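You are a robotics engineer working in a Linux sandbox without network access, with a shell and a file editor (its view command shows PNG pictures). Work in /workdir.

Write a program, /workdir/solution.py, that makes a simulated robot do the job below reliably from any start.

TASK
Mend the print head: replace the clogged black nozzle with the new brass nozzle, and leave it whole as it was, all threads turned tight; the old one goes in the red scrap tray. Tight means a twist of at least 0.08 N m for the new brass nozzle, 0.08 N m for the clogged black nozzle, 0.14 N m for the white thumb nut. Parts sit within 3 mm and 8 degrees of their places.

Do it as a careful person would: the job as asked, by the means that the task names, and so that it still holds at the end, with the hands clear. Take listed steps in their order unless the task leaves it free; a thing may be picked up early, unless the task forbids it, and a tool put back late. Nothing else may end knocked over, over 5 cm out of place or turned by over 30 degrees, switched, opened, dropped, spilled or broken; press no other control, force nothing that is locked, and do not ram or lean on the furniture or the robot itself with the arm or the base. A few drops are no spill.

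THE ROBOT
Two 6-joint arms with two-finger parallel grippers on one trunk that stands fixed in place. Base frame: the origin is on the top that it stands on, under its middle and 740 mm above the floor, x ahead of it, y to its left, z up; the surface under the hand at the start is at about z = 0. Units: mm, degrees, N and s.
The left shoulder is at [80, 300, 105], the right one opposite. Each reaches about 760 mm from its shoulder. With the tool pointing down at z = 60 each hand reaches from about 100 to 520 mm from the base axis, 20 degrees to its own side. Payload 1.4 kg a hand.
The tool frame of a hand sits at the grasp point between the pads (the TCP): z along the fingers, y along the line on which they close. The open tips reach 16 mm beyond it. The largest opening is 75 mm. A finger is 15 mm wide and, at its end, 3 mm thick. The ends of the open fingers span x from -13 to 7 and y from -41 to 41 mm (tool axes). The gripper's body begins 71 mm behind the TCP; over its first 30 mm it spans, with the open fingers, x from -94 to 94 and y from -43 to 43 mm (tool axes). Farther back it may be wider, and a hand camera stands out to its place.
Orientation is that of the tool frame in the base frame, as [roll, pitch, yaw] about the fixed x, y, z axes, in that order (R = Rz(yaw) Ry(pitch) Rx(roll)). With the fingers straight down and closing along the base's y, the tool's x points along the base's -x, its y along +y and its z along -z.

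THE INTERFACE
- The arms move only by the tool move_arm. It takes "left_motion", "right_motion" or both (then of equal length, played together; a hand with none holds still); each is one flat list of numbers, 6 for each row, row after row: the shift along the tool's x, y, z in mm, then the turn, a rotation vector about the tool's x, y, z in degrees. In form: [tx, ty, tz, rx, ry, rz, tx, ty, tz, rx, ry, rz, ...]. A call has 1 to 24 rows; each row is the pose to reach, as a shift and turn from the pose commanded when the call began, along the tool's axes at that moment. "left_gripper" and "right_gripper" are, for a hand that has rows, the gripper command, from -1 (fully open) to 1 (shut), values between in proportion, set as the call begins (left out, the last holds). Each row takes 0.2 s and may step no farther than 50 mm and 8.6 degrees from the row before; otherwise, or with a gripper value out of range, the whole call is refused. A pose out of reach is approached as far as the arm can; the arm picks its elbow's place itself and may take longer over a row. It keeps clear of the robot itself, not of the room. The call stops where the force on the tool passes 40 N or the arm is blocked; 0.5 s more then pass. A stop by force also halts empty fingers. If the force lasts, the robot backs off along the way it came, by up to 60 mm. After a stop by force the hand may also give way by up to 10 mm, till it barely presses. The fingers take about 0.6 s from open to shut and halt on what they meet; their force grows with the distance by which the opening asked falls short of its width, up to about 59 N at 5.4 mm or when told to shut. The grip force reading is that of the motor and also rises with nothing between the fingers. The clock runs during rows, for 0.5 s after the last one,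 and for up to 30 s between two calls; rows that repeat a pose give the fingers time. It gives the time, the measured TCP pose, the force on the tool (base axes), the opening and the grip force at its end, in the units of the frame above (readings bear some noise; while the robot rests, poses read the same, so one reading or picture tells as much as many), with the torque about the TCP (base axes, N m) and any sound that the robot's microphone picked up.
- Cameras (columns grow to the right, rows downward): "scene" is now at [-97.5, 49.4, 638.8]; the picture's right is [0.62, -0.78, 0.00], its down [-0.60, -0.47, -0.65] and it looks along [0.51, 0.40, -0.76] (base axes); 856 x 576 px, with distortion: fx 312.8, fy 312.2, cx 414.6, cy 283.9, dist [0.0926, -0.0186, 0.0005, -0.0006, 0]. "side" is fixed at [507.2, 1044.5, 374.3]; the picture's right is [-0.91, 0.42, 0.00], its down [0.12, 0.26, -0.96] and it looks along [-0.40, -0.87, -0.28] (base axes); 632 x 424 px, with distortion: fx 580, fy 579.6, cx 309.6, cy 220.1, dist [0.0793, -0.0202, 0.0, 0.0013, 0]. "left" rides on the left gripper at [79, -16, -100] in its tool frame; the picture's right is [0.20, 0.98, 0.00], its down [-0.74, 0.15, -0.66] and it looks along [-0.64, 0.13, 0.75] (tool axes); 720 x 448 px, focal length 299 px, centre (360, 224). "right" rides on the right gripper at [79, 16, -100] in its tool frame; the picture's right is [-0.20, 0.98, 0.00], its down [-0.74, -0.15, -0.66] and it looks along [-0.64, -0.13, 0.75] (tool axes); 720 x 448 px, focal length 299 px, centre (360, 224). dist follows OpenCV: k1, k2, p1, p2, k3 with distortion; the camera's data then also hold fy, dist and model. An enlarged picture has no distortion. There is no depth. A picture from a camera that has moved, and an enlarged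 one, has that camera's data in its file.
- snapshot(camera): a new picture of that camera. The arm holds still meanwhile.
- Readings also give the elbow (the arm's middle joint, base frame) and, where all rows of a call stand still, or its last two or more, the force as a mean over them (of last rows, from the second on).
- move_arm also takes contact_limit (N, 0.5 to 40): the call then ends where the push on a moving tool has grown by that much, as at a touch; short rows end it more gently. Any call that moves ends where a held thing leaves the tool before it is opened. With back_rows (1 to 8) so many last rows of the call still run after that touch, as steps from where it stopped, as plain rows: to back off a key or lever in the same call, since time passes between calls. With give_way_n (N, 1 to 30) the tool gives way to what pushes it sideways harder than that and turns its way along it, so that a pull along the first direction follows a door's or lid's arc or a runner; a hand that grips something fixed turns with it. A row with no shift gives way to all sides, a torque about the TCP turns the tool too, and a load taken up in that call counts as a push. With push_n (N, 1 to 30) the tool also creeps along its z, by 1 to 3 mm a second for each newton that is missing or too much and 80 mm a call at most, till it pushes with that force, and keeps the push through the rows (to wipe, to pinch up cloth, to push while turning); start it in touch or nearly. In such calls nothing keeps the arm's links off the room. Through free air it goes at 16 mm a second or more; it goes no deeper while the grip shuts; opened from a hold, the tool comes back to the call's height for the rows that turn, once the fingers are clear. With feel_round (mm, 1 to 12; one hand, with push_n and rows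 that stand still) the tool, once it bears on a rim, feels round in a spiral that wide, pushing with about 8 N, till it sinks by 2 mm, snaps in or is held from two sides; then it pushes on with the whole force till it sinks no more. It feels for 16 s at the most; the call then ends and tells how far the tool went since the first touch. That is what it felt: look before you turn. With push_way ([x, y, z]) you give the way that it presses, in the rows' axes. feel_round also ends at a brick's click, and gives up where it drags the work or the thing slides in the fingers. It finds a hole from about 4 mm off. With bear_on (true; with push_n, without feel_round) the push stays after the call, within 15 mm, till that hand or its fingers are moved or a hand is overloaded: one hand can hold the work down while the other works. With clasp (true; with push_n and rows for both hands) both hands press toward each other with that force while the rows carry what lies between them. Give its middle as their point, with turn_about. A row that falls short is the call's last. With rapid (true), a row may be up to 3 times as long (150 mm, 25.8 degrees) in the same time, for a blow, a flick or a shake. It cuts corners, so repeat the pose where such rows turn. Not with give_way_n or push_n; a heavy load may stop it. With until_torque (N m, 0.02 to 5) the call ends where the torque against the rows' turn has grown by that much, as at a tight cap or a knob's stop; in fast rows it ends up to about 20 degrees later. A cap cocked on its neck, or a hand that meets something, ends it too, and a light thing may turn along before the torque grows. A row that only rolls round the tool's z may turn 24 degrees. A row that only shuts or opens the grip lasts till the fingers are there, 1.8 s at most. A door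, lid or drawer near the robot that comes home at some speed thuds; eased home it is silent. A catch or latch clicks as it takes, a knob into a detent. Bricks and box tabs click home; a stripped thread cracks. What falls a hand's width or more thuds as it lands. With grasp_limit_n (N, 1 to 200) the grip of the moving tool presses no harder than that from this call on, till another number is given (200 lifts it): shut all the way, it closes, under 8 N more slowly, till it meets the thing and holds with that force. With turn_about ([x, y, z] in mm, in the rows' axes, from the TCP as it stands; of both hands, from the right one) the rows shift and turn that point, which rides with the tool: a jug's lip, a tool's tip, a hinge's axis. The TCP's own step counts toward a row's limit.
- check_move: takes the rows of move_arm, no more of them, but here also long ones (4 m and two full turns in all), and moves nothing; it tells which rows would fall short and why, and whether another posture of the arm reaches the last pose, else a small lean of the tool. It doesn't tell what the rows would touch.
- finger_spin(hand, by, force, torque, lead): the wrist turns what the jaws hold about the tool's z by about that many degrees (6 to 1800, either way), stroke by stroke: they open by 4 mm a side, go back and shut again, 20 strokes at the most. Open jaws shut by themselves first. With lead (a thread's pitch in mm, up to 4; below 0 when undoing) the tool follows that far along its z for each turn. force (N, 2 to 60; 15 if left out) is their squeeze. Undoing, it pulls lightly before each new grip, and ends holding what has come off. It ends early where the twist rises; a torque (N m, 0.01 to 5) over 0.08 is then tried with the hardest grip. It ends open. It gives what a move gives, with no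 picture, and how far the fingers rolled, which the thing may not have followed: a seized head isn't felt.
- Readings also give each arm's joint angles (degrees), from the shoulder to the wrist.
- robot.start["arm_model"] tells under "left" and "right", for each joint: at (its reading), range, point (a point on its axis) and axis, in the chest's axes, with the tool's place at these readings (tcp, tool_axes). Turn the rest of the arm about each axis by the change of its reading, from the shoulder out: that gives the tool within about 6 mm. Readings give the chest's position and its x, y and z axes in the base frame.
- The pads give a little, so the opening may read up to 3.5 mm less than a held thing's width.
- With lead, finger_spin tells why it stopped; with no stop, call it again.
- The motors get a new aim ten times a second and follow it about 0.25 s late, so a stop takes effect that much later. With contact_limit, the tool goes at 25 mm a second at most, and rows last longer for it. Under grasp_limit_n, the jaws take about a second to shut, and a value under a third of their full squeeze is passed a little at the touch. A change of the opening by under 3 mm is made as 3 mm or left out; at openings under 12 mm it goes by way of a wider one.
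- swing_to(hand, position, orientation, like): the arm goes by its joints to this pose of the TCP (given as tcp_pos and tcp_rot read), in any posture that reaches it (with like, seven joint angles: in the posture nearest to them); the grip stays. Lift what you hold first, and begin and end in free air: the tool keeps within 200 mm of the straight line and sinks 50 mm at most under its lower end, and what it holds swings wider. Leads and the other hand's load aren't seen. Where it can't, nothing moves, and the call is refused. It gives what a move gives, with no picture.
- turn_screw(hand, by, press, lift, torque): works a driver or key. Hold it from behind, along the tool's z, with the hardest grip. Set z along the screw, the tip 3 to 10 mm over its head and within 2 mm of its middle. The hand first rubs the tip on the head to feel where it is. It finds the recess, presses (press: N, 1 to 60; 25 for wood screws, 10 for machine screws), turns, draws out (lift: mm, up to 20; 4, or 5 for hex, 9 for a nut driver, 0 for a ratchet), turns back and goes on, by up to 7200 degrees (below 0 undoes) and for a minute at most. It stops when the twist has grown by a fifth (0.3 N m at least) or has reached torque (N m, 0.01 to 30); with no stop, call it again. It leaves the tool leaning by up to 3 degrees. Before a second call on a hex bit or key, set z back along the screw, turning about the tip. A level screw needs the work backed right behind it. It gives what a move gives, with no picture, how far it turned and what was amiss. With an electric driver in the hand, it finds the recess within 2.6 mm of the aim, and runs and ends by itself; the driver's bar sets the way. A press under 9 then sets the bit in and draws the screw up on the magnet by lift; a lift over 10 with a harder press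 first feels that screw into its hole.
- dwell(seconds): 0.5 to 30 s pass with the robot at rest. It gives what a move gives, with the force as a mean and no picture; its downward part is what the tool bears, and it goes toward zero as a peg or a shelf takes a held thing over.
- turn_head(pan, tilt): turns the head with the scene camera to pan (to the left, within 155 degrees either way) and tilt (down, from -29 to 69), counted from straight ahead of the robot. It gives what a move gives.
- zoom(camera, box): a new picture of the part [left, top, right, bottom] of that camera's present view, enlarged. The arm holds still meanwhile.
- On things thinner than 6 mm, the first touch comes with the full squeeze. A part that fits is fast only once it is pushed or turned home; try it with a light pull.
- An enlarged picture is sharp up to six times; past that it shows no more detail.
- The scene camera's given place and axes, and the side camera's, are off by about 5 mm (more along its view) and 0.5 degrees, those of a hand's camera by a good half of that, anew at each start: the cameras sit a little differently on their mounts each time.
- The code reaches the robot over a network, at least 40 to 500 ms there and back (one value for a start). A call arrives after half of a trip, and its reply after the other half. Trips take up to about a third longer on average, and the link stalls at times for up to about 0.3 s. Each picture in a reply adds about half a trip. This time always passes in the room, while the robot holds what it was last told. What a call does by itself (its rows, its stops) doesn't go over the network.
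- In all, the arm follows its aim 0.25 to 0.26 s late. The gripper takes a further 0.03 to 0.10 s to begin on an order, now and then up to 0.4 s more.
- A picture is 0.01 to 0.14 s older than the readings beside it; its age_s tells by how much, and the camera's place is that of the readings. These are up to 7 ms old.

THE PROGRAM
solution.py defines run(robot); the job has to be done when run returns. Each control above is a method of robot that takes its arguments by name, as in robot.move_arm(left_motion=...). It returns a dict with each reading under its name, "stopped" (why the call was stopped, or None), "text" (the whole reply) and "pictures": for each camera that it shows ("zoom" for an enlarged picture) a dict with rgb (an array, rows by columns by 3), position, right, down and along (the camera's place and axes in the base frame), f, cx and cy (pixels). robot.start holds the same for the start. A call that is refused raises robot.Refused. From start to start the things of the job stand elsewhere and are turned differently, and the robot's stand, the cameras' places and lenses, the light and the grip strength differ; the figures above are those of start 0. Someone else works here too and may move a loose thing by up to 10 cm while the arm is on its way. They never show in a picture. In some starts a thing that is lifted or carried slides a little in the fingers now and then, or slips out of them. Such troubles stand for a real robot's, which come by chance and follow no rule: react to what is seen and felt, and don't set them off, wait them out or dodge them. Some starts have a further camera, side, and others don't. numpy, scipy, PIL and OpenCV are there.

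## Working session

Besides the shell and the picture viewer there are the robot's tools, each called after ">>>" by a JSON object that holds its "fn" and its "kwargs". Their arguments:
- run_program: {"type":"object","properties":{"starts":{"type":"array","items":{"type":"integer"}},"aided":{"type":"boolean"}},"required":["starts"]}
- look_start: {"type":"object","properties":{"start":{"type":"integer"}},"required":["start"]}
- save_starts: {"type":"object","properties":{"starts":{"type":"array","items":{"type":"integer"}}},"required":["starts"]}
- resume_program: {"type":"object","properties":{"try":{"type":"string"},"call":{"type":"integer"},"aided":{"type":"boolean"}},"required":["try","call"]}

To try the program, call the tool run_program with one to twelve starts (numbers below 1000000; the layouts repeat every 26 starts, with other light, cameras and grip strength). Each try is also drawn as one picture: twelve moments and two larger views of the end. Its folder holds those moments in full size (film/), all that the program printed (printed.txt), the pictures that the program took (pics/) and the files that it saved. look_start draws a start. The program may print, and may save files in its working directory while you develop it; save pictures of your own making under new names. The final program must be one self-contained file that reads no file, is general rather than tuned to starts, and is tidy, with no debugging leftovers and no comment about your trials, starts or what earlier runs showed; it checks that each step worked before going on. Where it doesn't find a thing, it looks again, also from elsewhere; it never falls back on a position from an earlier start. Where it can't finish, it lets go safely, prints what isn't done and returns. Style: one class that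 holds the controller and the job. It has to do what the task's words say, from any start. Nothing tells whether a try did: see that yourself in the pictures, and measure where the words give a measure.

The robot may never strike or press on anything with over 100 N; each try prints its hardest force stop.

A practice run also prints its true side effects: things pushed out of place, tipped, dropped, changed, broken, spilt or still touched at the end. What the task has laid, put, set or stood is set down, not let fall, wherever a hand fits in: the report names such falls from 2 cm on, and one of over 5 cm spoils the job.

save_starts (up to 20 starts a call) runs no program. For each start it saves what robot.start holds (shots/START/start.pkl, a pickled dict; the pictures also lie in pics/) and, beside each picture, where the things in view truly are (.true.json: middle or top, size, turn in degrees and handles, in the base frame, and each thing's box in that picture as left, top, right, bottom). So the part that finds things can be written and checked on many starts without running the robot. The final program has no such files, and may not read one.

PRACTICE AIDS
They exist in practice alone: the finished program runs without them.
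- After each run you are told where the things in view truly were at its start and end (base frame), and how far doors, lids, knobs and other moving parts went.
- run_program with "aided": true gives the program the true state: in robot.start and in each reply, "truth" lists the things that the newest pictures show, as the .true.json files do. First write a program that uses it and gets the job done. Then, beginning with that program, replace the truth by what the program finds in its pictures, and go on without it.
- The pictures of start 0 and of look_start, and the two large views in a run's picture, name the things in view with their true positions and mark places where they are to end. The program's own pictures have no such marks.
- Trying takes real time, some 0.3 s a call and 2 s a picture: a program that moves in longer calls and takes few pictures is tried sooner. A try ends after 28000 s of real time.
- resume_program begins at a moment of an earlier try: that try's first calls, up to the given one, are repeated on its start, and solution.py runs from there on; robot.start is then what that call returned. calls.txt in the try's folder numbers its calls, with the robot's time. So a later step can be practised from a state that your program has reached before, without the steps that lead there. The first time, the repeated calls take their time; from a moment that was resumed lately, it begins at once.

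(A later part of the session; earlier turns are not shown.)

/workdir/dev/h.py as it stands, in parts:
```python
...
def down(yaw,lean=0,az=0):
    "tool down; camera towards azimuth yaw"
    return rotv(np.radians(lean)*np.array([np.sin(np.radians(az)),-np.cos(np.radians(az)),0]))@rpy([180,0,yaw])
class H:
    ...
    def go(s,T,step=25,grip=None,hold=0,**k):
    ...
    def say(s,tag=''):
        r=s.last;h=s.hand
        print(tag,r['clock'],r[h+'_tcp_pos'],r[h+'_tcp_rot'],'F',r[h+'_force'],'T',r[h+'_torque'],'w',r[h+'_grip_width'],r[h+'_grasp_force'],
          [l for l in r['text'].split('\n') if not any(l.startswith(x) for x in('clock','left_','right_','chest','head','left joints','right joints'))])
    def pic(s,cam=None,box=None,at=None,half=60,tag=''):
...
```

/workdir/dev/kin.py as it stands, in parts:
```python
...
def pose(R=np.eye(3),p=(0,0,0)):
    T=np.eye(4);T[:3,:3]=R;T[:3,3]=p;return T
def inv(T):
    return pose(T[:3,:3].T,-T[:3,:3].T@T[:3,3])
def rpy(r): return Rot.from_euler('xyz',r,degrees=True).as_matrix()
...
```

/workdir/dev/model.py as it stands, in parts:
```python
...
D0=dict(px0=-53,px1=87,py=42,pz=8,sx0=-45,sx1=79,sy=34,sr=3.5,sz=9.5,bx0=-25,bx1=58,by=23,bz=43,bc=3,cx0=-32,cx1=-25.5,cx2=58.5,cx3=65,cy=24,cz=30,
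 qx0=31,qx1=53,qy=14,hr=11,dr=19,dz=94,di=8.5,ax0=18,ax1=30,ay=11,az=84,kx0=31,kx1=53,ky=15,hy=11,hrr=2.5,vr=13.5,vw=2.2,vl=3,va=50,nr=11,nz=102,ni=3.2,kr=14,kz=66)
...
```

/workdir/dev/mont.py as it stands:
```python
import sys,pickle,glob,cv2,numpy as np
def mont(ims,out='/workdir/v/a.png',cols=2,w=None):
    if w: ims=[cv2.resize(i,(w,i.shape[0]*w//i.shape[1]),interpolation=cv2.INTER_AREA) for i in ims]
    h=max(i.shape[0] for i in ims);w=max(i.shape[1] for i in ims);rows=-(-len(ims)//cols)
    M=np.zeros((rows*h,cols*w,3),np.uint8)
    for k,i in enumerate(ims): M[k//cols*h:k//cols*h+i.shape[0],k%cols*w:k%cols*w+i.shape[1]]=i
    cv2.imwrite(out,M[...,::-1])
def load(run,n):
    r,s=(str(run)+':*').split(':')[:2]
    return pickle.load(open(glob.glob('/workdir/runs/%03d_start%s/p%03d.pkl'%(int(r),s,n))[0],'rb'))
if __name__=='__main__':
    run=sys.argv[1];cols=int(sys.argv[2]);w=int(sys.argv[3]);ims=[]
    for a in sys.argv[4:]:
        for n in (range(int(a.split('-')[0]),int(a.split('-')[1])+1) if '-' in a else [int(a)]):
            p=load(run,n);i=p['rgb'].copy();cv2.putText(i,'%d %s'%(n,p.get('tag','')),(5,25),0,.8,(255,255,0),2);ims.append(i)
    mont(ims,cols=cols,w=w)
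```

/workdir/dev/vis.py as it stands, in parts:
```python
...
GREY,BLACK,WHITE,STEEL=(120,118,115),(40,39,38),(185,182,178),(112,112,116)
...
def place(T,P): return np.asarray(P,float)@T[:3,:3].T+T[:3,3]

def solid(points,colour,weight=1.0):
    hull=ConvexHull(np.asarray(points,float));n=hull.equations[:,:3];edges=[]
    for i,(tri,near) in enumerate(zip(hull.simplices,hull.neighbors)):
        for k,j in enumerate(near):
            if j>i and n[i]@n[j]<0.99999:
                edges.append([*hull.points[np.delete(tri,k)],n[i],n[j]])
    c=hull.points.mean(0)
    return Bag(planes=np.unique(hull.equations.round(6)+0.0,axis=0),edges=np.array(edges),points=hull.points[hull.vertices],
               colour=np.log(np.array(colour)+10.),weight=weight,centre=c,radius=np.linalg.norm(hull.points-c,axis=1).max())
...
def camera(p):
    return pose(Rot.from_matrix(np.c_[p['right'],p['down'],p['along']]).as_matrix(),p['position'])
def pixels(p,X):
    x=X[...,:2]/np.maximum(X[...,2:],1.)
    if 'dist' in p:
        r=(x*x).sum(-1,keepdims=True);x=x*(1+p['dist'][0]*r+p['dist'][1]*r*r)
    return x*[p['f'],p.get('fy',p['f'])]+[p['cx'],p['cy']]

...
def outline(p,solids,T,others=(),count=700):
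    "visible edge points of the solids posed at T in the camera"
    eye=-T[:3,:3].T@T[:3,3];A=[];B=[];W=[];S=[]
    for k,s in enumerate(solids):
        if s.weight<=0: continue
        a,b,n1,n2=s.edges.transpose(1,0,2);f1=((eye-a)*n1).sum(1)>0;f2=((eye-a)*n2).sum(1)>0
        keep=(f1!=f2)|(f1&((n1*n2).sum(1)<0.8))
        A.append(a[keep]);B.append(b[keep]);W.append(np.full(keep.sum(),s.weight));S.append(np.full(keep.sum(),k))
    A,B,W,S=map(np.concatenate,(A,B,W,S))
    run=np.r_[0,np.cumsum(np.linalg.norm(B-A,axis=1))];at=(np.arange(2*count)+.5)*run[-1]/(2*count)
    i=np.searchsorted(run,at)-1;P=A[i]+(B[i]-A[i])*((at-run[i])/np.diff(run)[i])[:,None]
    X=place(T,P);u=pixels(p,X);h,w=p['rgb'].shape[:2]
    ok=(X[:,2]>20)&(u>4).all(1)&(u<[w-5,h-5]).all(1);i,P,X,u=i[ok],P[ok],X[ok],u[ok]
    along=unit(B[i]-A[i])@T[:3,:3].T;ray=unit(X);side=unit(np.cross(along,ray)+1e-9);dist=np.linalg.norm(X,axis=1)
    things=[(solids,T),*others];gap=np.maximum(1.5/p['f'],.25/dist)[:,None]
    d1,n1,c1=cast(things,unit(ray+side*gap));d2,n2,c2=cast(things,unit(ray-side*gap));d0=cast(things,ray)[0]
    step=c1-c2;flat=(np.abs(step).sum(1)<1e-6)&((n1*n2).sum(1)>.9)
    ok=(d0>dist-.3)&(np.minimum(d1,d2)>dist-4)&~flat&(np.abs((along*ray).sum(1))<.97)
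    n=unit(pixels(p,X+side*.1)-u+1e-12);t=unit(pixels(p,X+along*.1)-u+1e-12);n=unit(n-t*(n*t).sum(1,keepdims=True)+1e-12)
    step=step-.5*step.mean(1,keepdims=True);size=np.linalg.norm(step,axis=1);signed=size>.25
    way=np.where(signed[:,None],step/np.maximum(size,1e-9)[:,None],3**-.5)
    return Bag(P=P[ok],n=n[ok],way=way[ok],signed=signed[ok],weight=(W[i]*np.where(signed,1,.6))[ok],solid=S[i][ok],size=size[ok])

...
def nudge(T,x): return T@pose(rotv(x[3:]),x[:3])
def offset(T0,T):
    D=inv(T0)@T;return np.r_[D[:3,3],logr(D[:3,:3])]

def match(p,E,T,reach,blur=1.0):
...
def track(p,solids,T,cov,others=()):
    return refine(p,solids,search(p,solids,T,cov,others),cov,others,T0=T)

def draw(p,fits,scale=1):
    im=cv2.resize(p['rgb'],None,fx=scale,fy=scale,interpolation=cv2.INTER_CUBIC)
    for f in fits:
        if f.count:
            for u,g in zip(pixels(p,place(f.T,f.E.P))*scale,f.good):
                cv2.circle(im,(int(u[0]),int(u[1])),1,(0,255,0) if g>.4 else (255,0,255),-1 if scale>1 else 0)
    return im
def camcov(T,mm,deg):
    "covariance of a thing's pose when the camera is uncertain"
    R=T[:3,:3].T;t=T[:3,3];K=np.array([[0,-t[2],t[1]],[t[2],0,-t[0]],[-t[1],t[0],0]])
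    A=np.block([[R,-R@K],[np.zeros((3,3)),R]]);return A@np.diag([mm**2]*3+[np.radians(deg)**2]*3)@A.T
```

View /workdir/v/a.png

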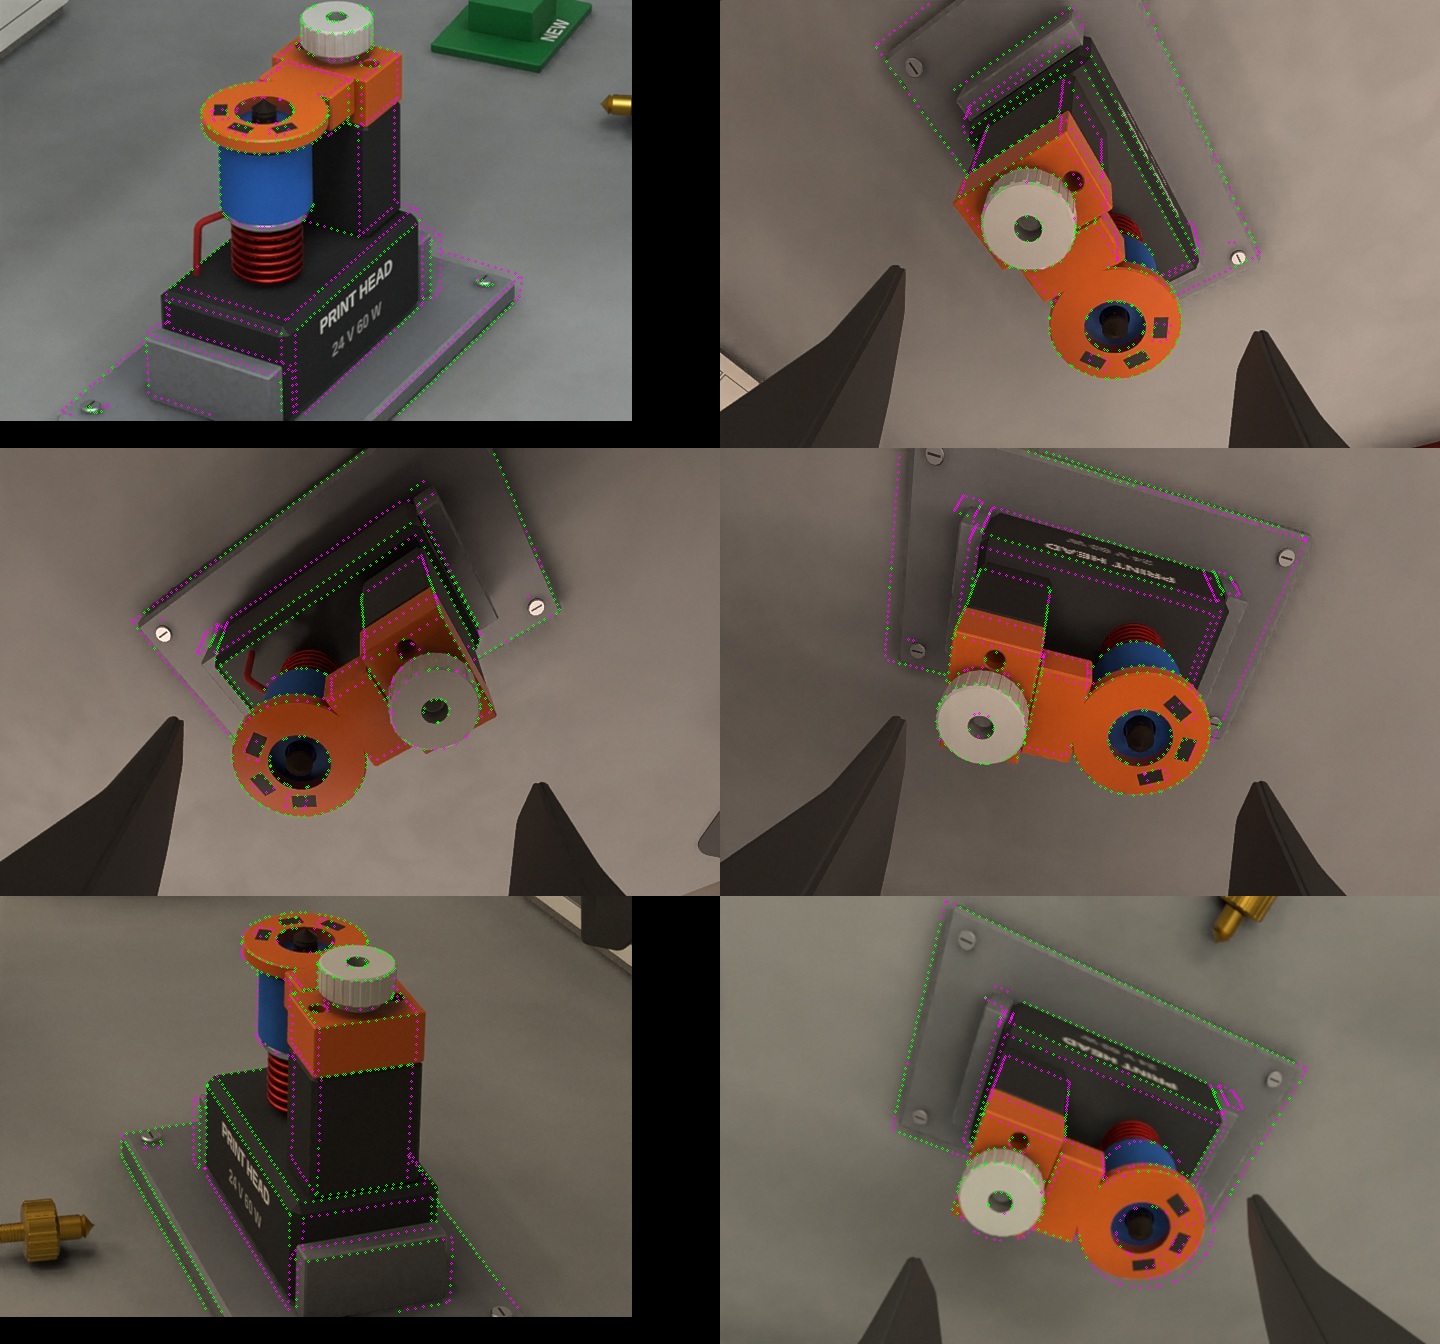

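```bash
cd /workdir; python3 - <<'E'
s=open('dev/vis.py').read()
s=s.replace("points=hull.points[hull.vertices],","points=hull.points,")
open('dev/vis.py','w').write(s)
E
cat > dev/dimfit.py <<'E'
from vis import *
def bind(M,E):
    "each edge point as a mix of two raw vertices"
    off=np.r_[0,np.cumsum([len(s.points) for s in M])];I=np.zeros((len(E.P),2),int);F=np.zeros(len(E.P))
    for k in np.unique(E.solid):
        m=E.solid==k;s=M[k];a,b=s.edges[:,0],s.edges[:,1];P=E.P[m]
        t=np.clip((((P[:,None]-a)*(b-a)).sum(2))/((b-a)**2).sum(1),0,1);d=np.linalg.norm(P[:,None]-a-t[...,None]*(b-a),axis=2);j=d.argmin(1)
        F[m]=t[np.arange(len(j)),j]
        I[m]=np.c_[np.linalg.norm(a[j][:,None]-s.points,axis=2).argmin(1),np.linalg.norm(b[j][:,None]-s.points,axis=2).argmin(1)]+off[k]
    return I,F
def dimfit(build,D,views,free,reaches=(10,8,8,6,6,5,4,4,3,3),sig=2.):
    "views: Bag(p,T,T0,cov,others)"
    D=dict(D);D00=dict(D)
    for reach in reaches:
        Hs=np.eye(len(free))/sig**2*.1;bs=np.array([(D00[k]-D[k])/sig**2*.1 for k in free]);keep=[];cache={}
        for v in views:
            key=getattr(v,'key',None)
            if key not in cache:
                bb=(lambda d:build(d)) if key is None else (lambda d:build(d,key))
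                M=bb(D);V=np.vstack([s.points for s in M])
                cache[key]=M,np.stack([(np.vstack([s.points for s in bb({**D,k:D[k]+.01})])-V)/.01 for k in free],2)
            M,dV=cache[key]
            E=outline(v.p,M,v.T,getattr(v,'others',()),1200);r,J,st=match(v.p,E,v.T,reach,1.0);I,F=bind(M,E)
            dP=dV[I[:,0]]*(1-F)[:,None,None]+dV[I[:,1]]*F[:,None,None];K=np.einsum('ni,nik->nk',J[:,:3],dP)
            sc=max(.35*reach,.8);w=E.weight*st/(1+(r/sc)**2)**2/sc**2*.2;pr=np.linalg.inv(v.cov)
            A=np.linalg.inv((J.T*w)@J+pr);B=(J.T*w)@K;b=(J.T*w)@r-pr@offset(v.T0,v.T)
            Hs+=(K.T*w)@K-B.T@A@B;bs+=(K.T*w)@r-B.T@A@b;keep.append((A,B,b))
            v.fit=Bag(T=v.T,E=E,good=st*np.exp(-.5*(r/1.5)**2),count=len(r))
        x=np.linalg.solve(Hs,bs)
        for k,dx in zip(free,x):D[k]+=dx
        for v,(A,B,b) in zip(views,keep): v.T=nudge(v.T,A@(b-B@x))
    sd=np.sqrt(np.diag(np.linalg.inv(Hs)))
    print(' '.join('%s=%.2f(%.2f)'%(k,D[k],s) for k,s in zip(free,sd)));print('seen',np.mean([v.fit.good.mean() for v in views]))
    return D
E
cat > dev/t3.py <<'E'
import sys,time;sys.path.insert(0,'/workdir/dev')
from model import *;from mont import *;from dimfit import *
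np.set_printoptions(precision=2,suppress=True,linewidth=200)
views=[]
for run,n,T in pickle.load(open('/workdir/dev/fits.pkl','rb')):
    views.append(Bag(p=load(run,n),T=T,T0=T,cov=camcov(T,10,5)))
D=dict(D0,px0=-50,px1=84,py=40,sx0=-42,sx1=76,sy=32,cz=28,cy=22,qy=15,by=22,bx1=56,cx2=56.5,cx3=64)
D=dimfit(head,D,views,[k for k in D0 if k not in('hr','dr','nr','kr')],reaches=(14,14,12,12,10,10,8,8,6,6,5,5,4,4,3,3,3,3))
pickle.dump((D,[v.T for v in views]),open('/workdir/dev/D.pkl','wb'))
mont([draw(views[i].p,[views[i].fit]) for i in(0,3,12,15)])
E
python3 dev/t3.py
cat > solution.py <<'E'
import sys;sys.path.insert(0,'/workdir/dev')
from h import *
def run(robot):
    h=H(robot,'left')
    h.go(pose(down(180),[330,480,90]))
    for yaw in (245,155,110):
        h.go(pose(down(yaw),[330,480,90]),hold=1)
        h.pic('side',at=[330,480,150],half=120)
        h.pic('side',at=[330,480,105],half=50)
    h.go(pose(down(180),[330,450,90]))
    for g in (-1,-.5,0,.3,.5,.7,1):
        h.go(h.C,grip=g,hold=4);h.say(g);h.pic();h.pic(box=[240,130,480,280])
    h.go(pose(down(155),[330,480,90]),hold=1);h.pic('side',at=[330,480,105],half=50)
E
```

```text
px0=-54.45(0.16) px1=81.90(0.15) py=40.88(0.06) pz=9.91(0.17) sx0=-42.00(6.32) sx1=76.00(6.32) sy=32.00(6.32) sr=3.50(6.32) sz=9.50(6.32) bx0=-27.22(0.08) bx1=54.77(0.09) by=22.83(0.04) bz=42.36(0.11) bc=2.44(0.03) cx0=-35.20(0.12) cx1=-27.49(0.10) cx2=55.02(0.11) cx3=62.62(0.12) cy=21.87(0.07) cz=30.18(0.17) qx0=31.37(0.11) qx1=52.30(0.09) qy=16.47(0.05) dz=94.04(0.11) di=8.50(0.03) ax0=16.92(0.08) ax1=30.40(0.06) ay=12.91(0.04) az=85.78(0.21) kx0=31.10(0.05) kx1=52.90(0.05) ky=16.88(0.03) hy=11.94(0.09) hrr=2.37(0.06) vr=13.10(0.04) vw=1.74(0.04) vl=3.25(0.05) va=59.22(0.28) nz=102.23(0.09) ni=3.16(0.05) kz=66.22(0.16)
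seen 0.6927396350805832
```

View /workdir/v/a.png

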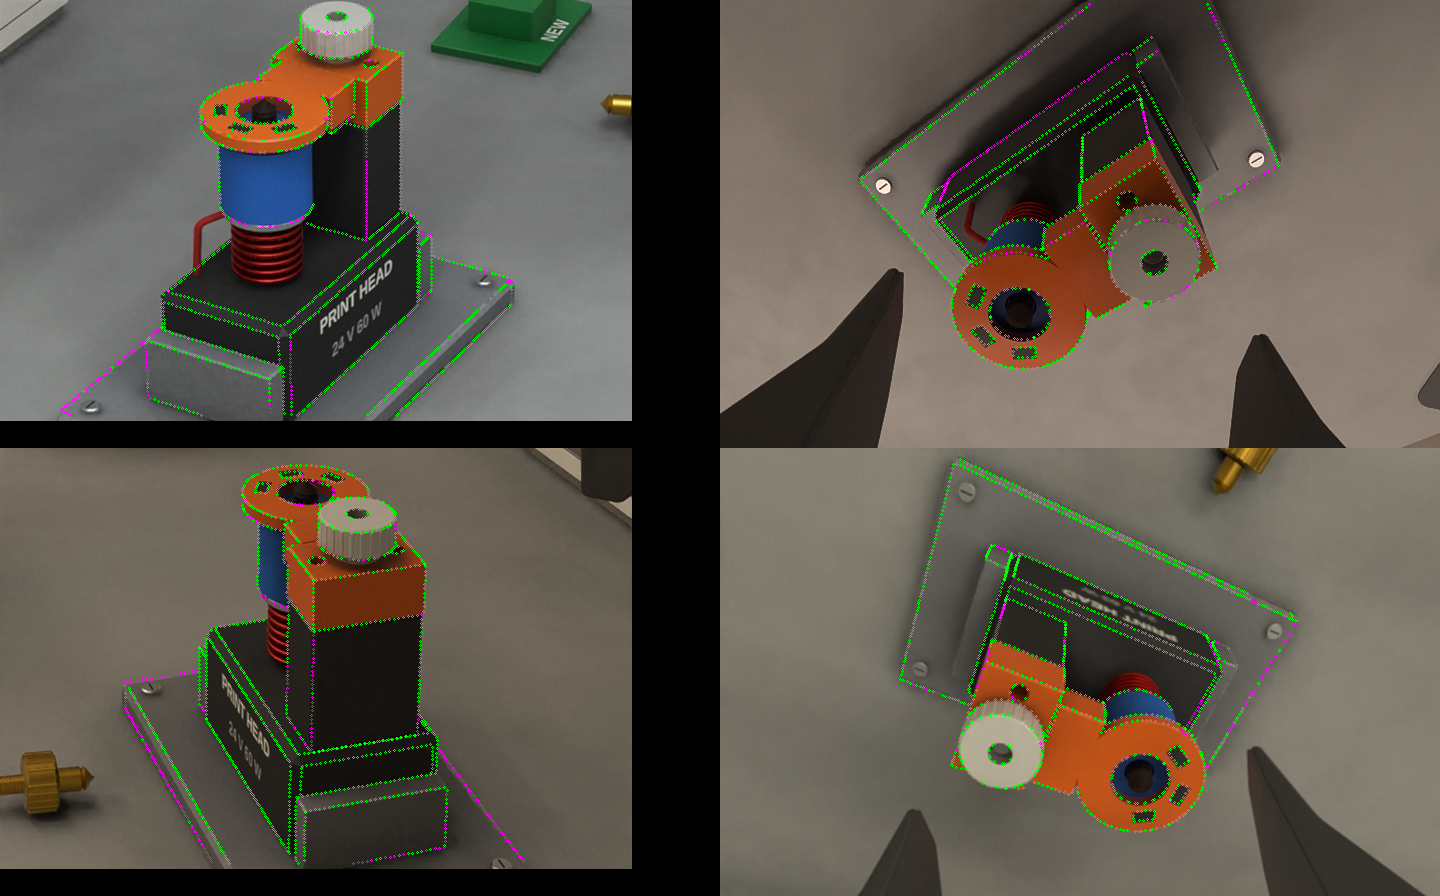

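>>> {"fn": "run_program", "kwargs": {"starts": [1], "aided": true}}

```text
start 1: the program ran to its end; ended at 28 s after 34 calls; force stops 0; side effects: none; picture: runs/007_start1/film.png
truly, at the start (base frame, mm): fan duct middle [287.0, 317.0, 90.0], turned -135.0 degrees; new brass nozzle middle [132.0, 200.0, 9.0], turned -22.0 degrees; heater sock middle [299.0, 329.0, 80.0], turned -135.0 degrees; white thumb nut middle [269.0, 299.0, 105.0], turned -135.0 degrees; clogged black nozzle middle [299.0, 329.0, 86.0], turned -135.0 degrees; red scrap tray inside top [433.0, 566.0, 4.0], turned -145.0 degrees; print head leaflet middle [527.0, 148.0, 133.0], turned -132.0 degrees; brass brush middle [194.0, -363.0, 9.0], turned -123.0 degrees; red scrap tray middle [433.0, 566.0, 14.0], turned -145.0 degrees; nozzle stand middle [156.0, 114.0, 9.0], turned -128.0 degrees
truly, at the end (base frame, mm): fan duct middle [287.0, 317.0, 90.0], turned -135.0 degrees; new brass nozzle middle [132.0, 200.0, 9.0], turned -22.0 degrees; heater sock middle [299.0, 329.0, 80.0], turned -135.0 degrees; white thumb nut middle [269.0, 299.0, 105.0], turned -135.0 degrees; clogged black nozzle middle [299.0, 329.0, 86.0], turned -135.0 degrees; red scrap tray inside top [433.0, 566.0, 4.0], turned -145.0 degrees; red scrap tray middle [433.0, 566.0, 14.0], turned -145.0 degrees; brass brush middle [194.0, -363.0, 9.0], turned -123.0 degrees; print head leaflet middle [527.0, 148.0, 133.0], turned -132.0 degrees; nozzle stand middle [156.0, 114.0, 9.0], turned -128.0 degrees
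-1 14.4 [330.2, 451.3, 90.3] [179.7, 0.2, 179.4] F [0.7, 0.4, 0.1] T [0.0, -0.03, -0.06] w 75.2 0.1 []
-0.5 16.4 [330.2, 451.5, 90.3] [179.7, 0.2, 179.5] F [-0.8, -0.7, 0.3] T [0.0, 0.0, -0.04] w 56.0 0.1 []
0 18.3 [330.8, 451.3, 90.7] [179.8, 0.0, 179.5] F [-4.6, -2.7, -3.5] T [0.05, 0.0, -0.04] w 38.0 0.0 []
0.3 20.2 [330.4, 451.4, 90.6] [179.8, 0.0, 179.5] F [4.1, 1.9, 2.0] T [-0.02, 0.02, -0.06] w 26.0 0.0 []
0.5 22.1 [330.2, 450.8, 90.0] [179.8, -0.1, 179.5] F [4.9, 3.8, 0.6] T [0.01, 0.01, -0.05] w 19.2 0.1 []
0.7 24.0 [330.2, 451.1, 90.2] [179.8, -0.1, 179.6] F [-2.3, -1.0, -3.4] T [0.0, -0.03, -0.06] w 11.2 0.1 []
1 25.9 [330.2, 451.3, 90.1] [179.8, -0.1, 179.6] F [-1.2, -0.4, -0.9] T [-0.02, -0.01, -0.05] w 0.0 39.3 []
```

```bash
cd /workdir; python3 dev/mont.py 7:1 3 600 0-5 7 15 19
```

```text
(no output)
```

View /workdir/v/a.png

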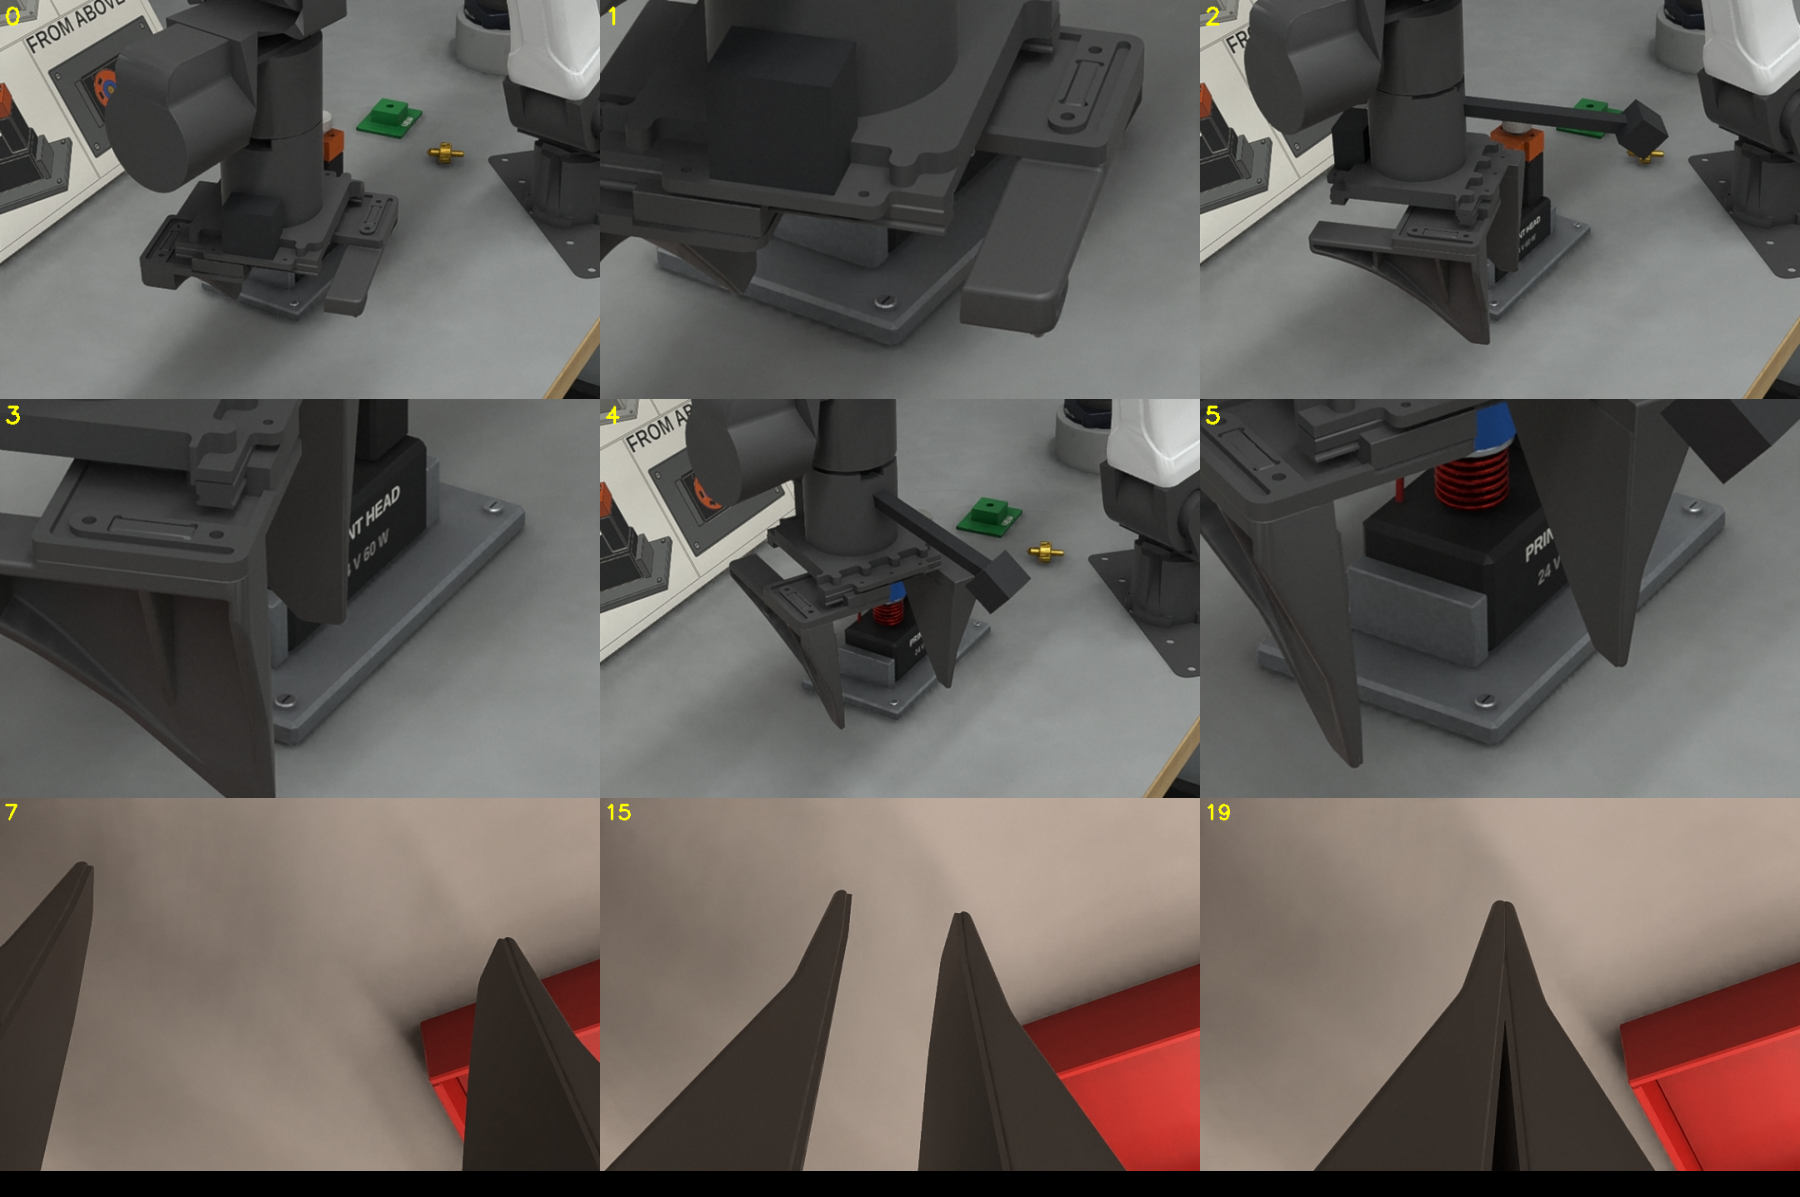

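```bash
cd /workdir; python3 - <<'E'
s=open('dev/vis.py').read()
s=s.replace("flat=(np.abs(step).sum(1)<1e-6)&((n1*n2).sum(1)>.9)","flat=(np.abs(step).sum(1)<1e-6)&((n1*n2).sum(1)>.9)&(np.maximum(d1,d2)<dist+1)")
open('dev/vis.py','w').write(s)
E
cat > dev/t4.py <<'E'
import sys,time;sys.path.insert(0,'/workdir/dev')
from model import *;from mont import *;from dimfit import *
np.set_printoptions(precision=2,suppress=True,linewidth=200)
p=load('7:1',7);C=inv(p['tcp'])@camera(p);print(C)
def bp(p,C,u,y):
    d=C[:3,:3]@[(u[0]-p['cx'])/p['f'],(u[1]-p['cy'])/p['f'],1];return C[:3,3]+d*(y-C[1,3])/d[1]
for u,y in(((93,68),-37.6),((93,110),-37.6),((75,210),-37.6),((41,370),-37.6),((0,226),-37.6),((498,141),37.6),((479,187),37.6),((463,370),37.6),((600,360),37.6)):
    print(u,bp(p,C,np.array(u)*1.2,y))
p=load('7:1',6);C=inv(p['tcp'])@camera(p)
for u,y in(((224,362),-37.6),((205,280),-37.6),((421,350),37.6),((487,322),37.6)): print(u,bp(p,C,np.array(u),y))
a=[]
for n,bx in((7,(60,50,160,160)),(7,(560,140,660,250)),(15,(255,90,355,200)),(15,(385,120,485,230)),(19,(315,110,415,220))):
    i=load('7:1',n)['rgb'][bx[1]:bx[3],bx[0]:bx[2]];a.append(cv2.resize((255*(i/255.)**.6).astype('uint8'),None,fx=3,fy=3,interpolation=cv2.INTER_CUBIC))
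b=[(255*(load('7:1',n)['rgb']/255.)**.6).astype('uint8') for n in(6,14)]
cv2.imwrite('/workdir/v/a.png',np.vstack([np.hstack(a)[:,:1440],np.hstack(b)])[...,::-1])
E
python3 dev/t4.py
```

```text
[[   0.2    -0.74   -0.64   78.47]
 [   0.98    0.15    0.13  -16.29]
 [   0.     -0.66    0.75 -101.96]
 [   0.      0.      0.      1.  ]]
(93, 68) [ 13.05 -37.6    8.4 ]
(93, 110) [  4.26 -37.6    9.4 ]
(75, 210) [ -7.55 -37.6   -3.81]
(41, 370) [-21.78 -37.6  -26.92]
(0, 226) [ 20.62 -37.6  -40.44]
(498, 141) [ 6.92 37.6  18.66]
(479, 187) [-3.82 37.6  17.79]
(463, 370) [-26.93  37.6  -10.69]
(600, 360) [ 11.62  37.6  -39.23]
(224, 362) [-16.16 -37.6  -62.2 ]
(205, 280) [ 23.98 -37.6  -63.09]
(421, 350) [-45.49  37.6  -36.96]
(487, 322) [  6.55  37.6  -53.33]
```

View /workdir/v/a.png

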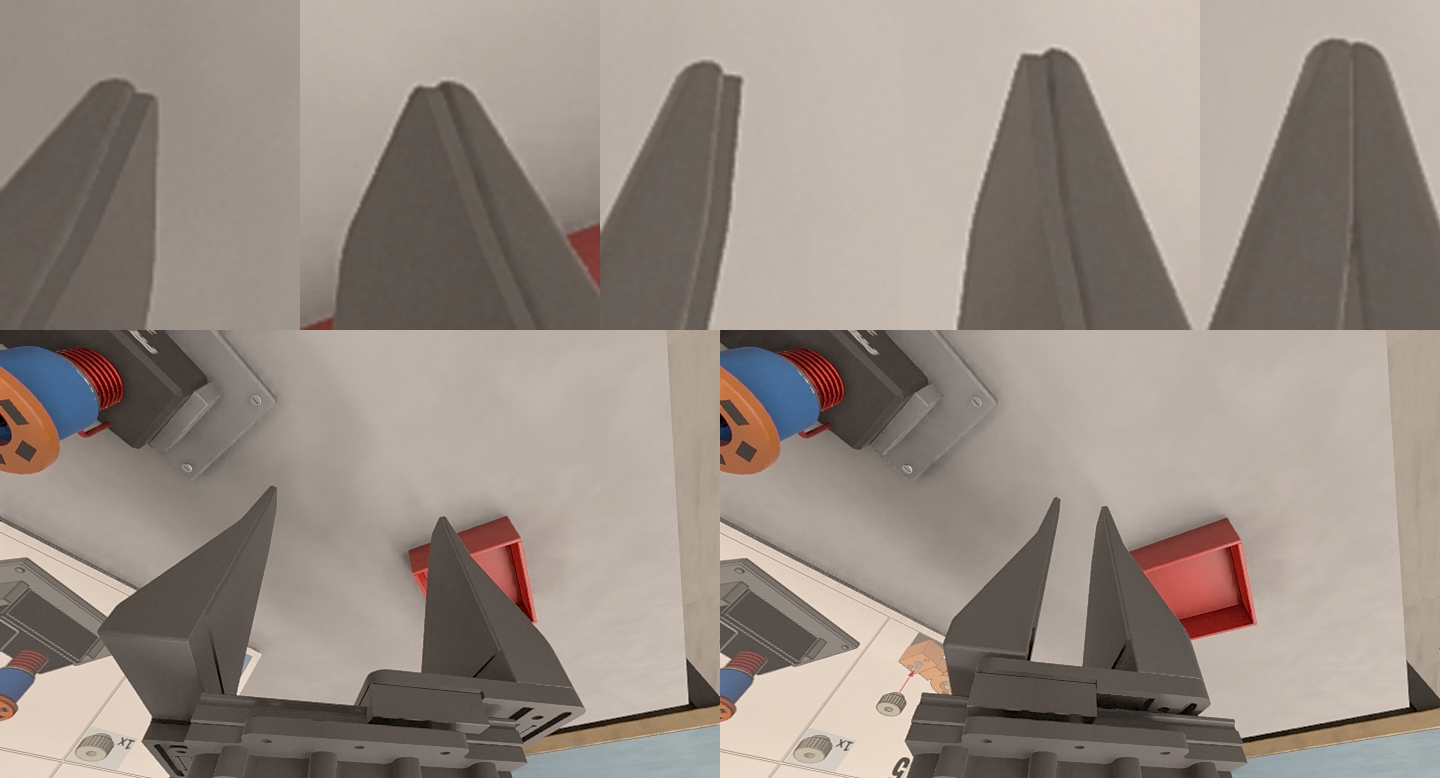

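```bash
cd /workdir; cat > dev/t5.py <<'E'
import sys,time;sys.path.insert(0,'/workdir/dev')
from model import *;from mont import *;from dimfit import *
np.set_printoptions(precision=2,suppress=True,linewidth=200)
F0=dict(p0=-1.,p1=-.5,tf=5.,tb=-3.,tz=16,mb=-14,mf=6.5,ub=-38,uf=7,t0=2.,t1=5.,kz=-8,t2=24,bz=16.8,bf=5.5,ox=0,oy=0,oz=0)
def fingers(d,key):
    w,sh=key;d=Bag(**d);out=[];o=np.array([d.ox,d.oy,d.oz])*sh
    for s in(-1,1):
        def mk(P,wt=1): return solid([np.array([x,s*(w/2+y),z])+o for x,y,z in P],BLACK,wt)
        out.append(mk([(d.tf,d.p0,d.tz),(d.tb,d.p0,d.tz),(d.mf,d.p0,d.kz),(d.mb,d.p0,d.kz),(d.bf,d.t0,d.bz),(d.tb,d.t0,d.tz),(d.mf,d.t1,d.kz),(d.mb,d.t1,d.kz)]))
        out.append(mk([(d.mf,d.p0,d.kz),(d.mb,d.p0,d.kz),(d.mf,d.t1,d.kz),(d.mb,d.t1,d.kz),(d.uf,d.p1,-45),(d.ub,d.p1,-45),(d.uf,d.t2,-45),(d.ub,d.t2,-45)]))
    return out
import vis,dimfit as df
o0=vis.outline
def sil(*a,**k):
    E=o0(*a,**k);m=E.signed&(E.P[:,2]>-40)
    return Bag(**{k:v[m] for k,v in vars(E).items()})
vis.outline=df.outline=sil
views=[]
for n in(7,9,11,13,15,17):
    p=load('7:1',n);T=inv(camera(p))@p['tcp'];views.append(Bag(p=p,T=T,T0=T,cov=camcov(T,.01,.01),key=(p['width'],1)))
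for s in range(26):
    d=pickle.load(open(f'/workdir/shots/{s}/start.pkl','rb'))
    for h in('left','right'):
        p=d['pictures'][h];T=inv(camera(p))@pose(rpy(d[h+'_tcp_rot']),d[h+'_tcp_pos']);cov=camcov(T,2,.3)
        if s<3: print(s,h,inv(T)[:3,3],p['f'],d[h+'_grip_width'])
        f=track(p,fingers(F0,(75.,0)),T,cov);views.append(Bag(p=p,T=f.T,T0=T,cov=cov,key=(round(d[h+'_grip_width'],1),0)))
f=track(views[0].p,fingers(F0,views[0].key),views[0].T,camcov(views[0].T,2,.001));F0['ox'],F0['oy'],F0['oz']=offset(views[0].T,f.T)[:3]
D=dimfit(fingers,F0,views,[k for k in F0 if k!='tz'],reaches=(14,12,10,8,8,6,6,5,5,4,4,3,3,3,3),sig=3)
o=np.array([offset(v.T0,v.T) for v in views[6:]]);print(o.mean(0),o.std(0),np.sort([v.fit.good.mean() for v in views[6:]]))
mont([draw(views[i].p,[views[i].fit]) for i in(0,4,6,9)])
E
python3 dev/t5.py
```

```text
0 left [  78.78  -16.41 -101.25] 299.1 74.9
0 right [ 78.72  16.23 -99.4 ] 299.1 74.9
1 left [  78.42  -15.82 -102.04] 299.1 75.2
1 right [ 79.35  16.24 -99.55] 299.1 75.2
2 left [  78.46  -16.41 -101.35] 299.1 74.9
2 right [ 77.87  15.88 -99.55] 299.1 74.9
p0=-0.03(0.03) p1=2.76(0.05) tf=5.60(0.30) tb=-4.35(0.33) mb=-16.98(0.31) mf=2.79(0.30) ub=-58.71(0.38) uf=8.45(0.31) t0=2.48(0.07) t1=6.79(0.09) kz=1.74(0.12) t2=18.65(0.14) bz=14.23(0.23) bf=7.21(0.32) ox=3.41(0.29) oy=-1.03(0.02) oz=-0.52(0.17)
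seen 0.7510209511548609
[-0.12 -0.09 -1.9   0.   -0.   -0.  ] [2.67 1.54 2.53 0.   0.   0.  ] [0.47 0.64 0.64 0.64 0.65 0.68 0.69 0.69 0.7  0.71 0.71 0.73 0.73 0.75 0.76 0.76 0.76 0.78 0.78 0.78 0.78 0.78 0.79 0.8  0.8  0.8  0.8  0.8  0.8  0.81 0.81 0.81 0.81 0.81 0.82 0.82 0.82 0.82 0.83
 0.83 0.83 0.83 0.84 0.84 0.84 0.84 0.84 0.84 0.85 0.85 0.86 0.86]
```

View /workdir/v/a.png

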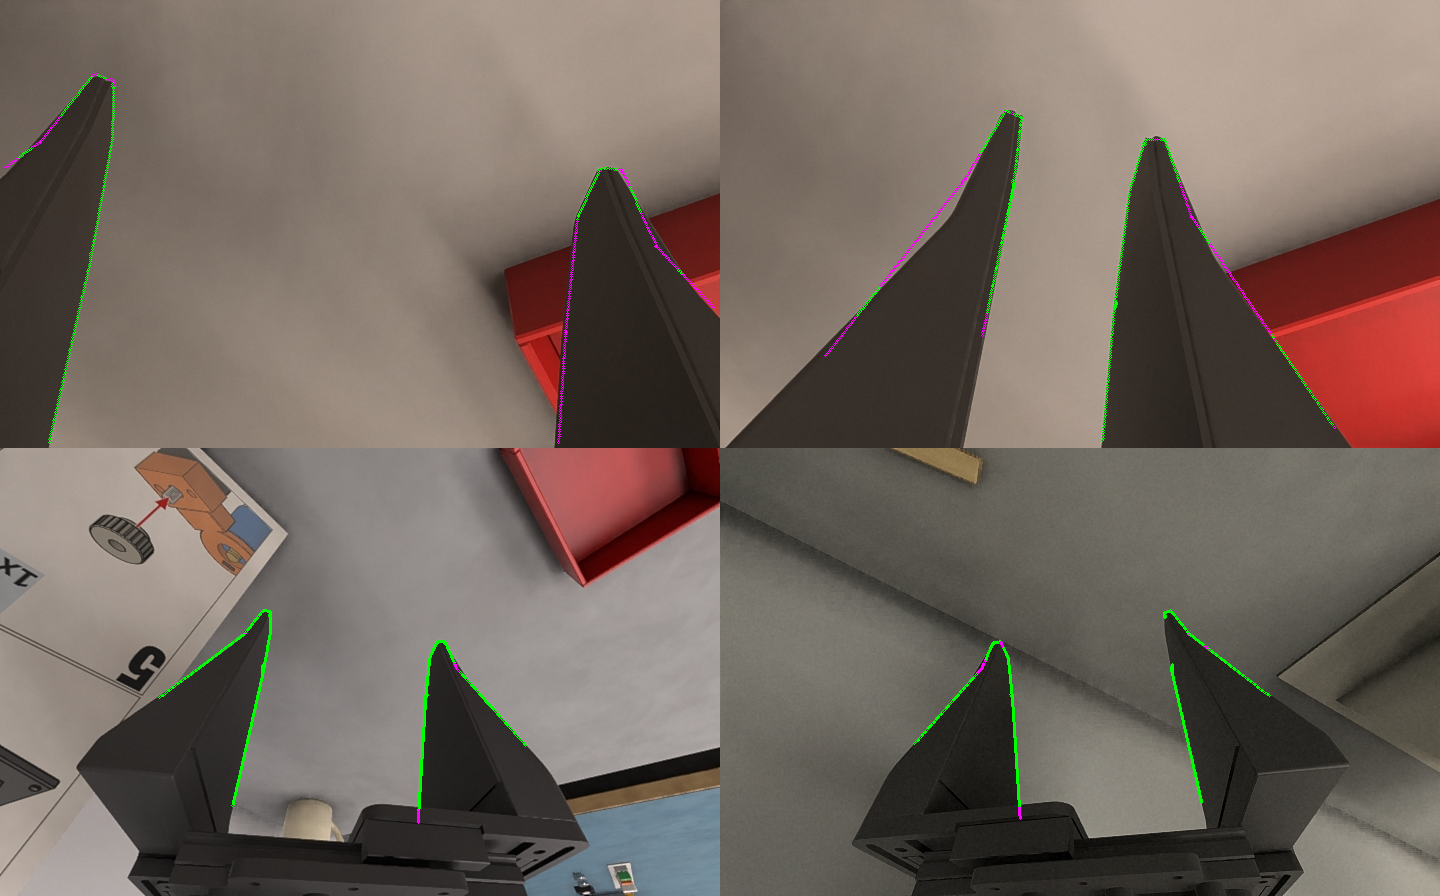

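```bash
cd /workdir; cat > solution.py <<'E'
import sys;sys.path.insert(0,'/workdir/dev')
from h import *
def run(robot):
    h=H(robot,'left')
    P=np.array([330,500,110.]);v=robot.start['pictures']['side']['position']-P;v/=np.linalg.norm(v);print(v)
    h.go(pose(down(180),P))
    z=np.array([0,0,-1.]);z-=v*(z@v);z/=np.linalg.norm(z)
    for y,g in((v,-1),(v,1),(np.cross(v,z),.4),(np.cross(v,z),1)):
        h.go(pose(np.c_[np.cross(y,z),y,z],P),hold=3,grip=g);h.say()
        h.pic('side',at=P-z*25,half=55)
E
```

```text
(no output)
```

>>> {"fn": "run_program", "kwargs": {"starts": [1], "aided": true}}

```text
start 1: the program ran to its end; ended at 12 s after 9 calls; force stops 0; side effects: none; picture: runs/008_start1/film.png
truly, at the start (base frame, mm): fan duct middle [287.0, 317.0, 90.0], turned -135.0 degrees; new brass nozzle middle [132.0, 200.0, 9.0], turned -22.0 degrees; heater sock middle [299.0, 329.0, 80.0], turned -135.0 degrees; white thumb nut middle [269.0, 299.0, 105.0], turned -135.0 degrees; clogged black nozzle middle [299.0, 329.0, 86.0], turned -135.0 degrees; red scrap tray inside top [433.0, 566.0, 4.0], turned -145.0 degrees; print head leaflet middle [527.0, 148.0, 133.0], turned -132.0 degrees; brass brush middle [194.0, -363.0, 9.0], turned -123.0 degrees; red scrap tray middle [433.0, 566.0, 14.0], turned -145.0 degrees; nozzle stand middle [156.0, 114.0, 9.0], turned -128.0 degrees
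truly, at the end (base frame, mm): fan duct middle [287.0, 317.0, 90.0], turned -135.0 degrees; new brass nozzle middle [132.0, 200.0, 9.0], turned -22.0 degrees; heater sock middle [299.0, 329.0, 80.0], turned -135.0 degrees; white thumb nut middle [269.0, 299.0, 105.0], turned -135.0 degrees; clogged black nozzle middle [299.0, 329.0, 86.0], turned -135.0 degrees; red scrap tray inside top [433.0, 566.0, 4.0], turned -145.0 degrees; red scrap tray middle [433.0, 566.0, 14.0], turned -145.0 degrees; brass brush middle [194.0, -363.0, 9.0], turned -123.0 degrees; print head leaflet middle [527.0, 148.0, 133.0], turned -132.0 degrees; nozzle stand middle [156.0, 114.0, 9.0], turned -128.0 degrees
[0.19 0.81 0.55]
 4.5 [329.6, 497.9, 108.3] [147.4, 0.1, 167.2] F [5.2, 1.0, 0.6] T [-0.12, 0.04, 0.09] w 75.2 0.1 []
 6.4 [329.1, 498.3, 108.5] [147.2, 0.3, 167.2] F [5.5, 0.6, 1.4] T [-0.09, 0.02, 0.0] w 0.0 40.0 []
 10.0 [327.8, 500.8, 110.0] [178.9, 33.2, -104.2] F [4.9, 1.0, 2.3] T [0.0, 0.13, -0.03] w 22.0 0.0 []
 11.7 [327.8, 500.7, 110.4] [179.0, 33.2, -103.9] F [5.7, 1.4, 1.9] T [0.04, 0.16, -0.02] w 0.0 39.4 []
```

```bash
cd /workdir; cat > dev/t6.py <<'E'
import sys,time;sys.path.insert(0,'/workdir/dev')
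from model import *;from mont import *
ims=[]
for n in range(4):
    p=load('8:1',n);T=inv(camera(p))@p['tcp'];im=cv2.resize((255*(p['rgb']/255.)**.6).astype('uint8'),None,fx=1.4,fy=1.4,interpolation=cv2.INTER_CUBIC)
    for a in range(-60,41,10):
        for z in range(-60,31,10):
            P=[a,37.5*(n==0),z] if n<2 else [0,a,z]
            u=pixels(p,place(T,[P]))[0]*1.4;cv2.circle(im,(int(u[0]),int(u[1])),3 if a==z==0 else 1,(255,0,0),-1)
    ims.append(im)
mont(ims)
E
python3 dev/t6.py
```

```text
(no output)
```

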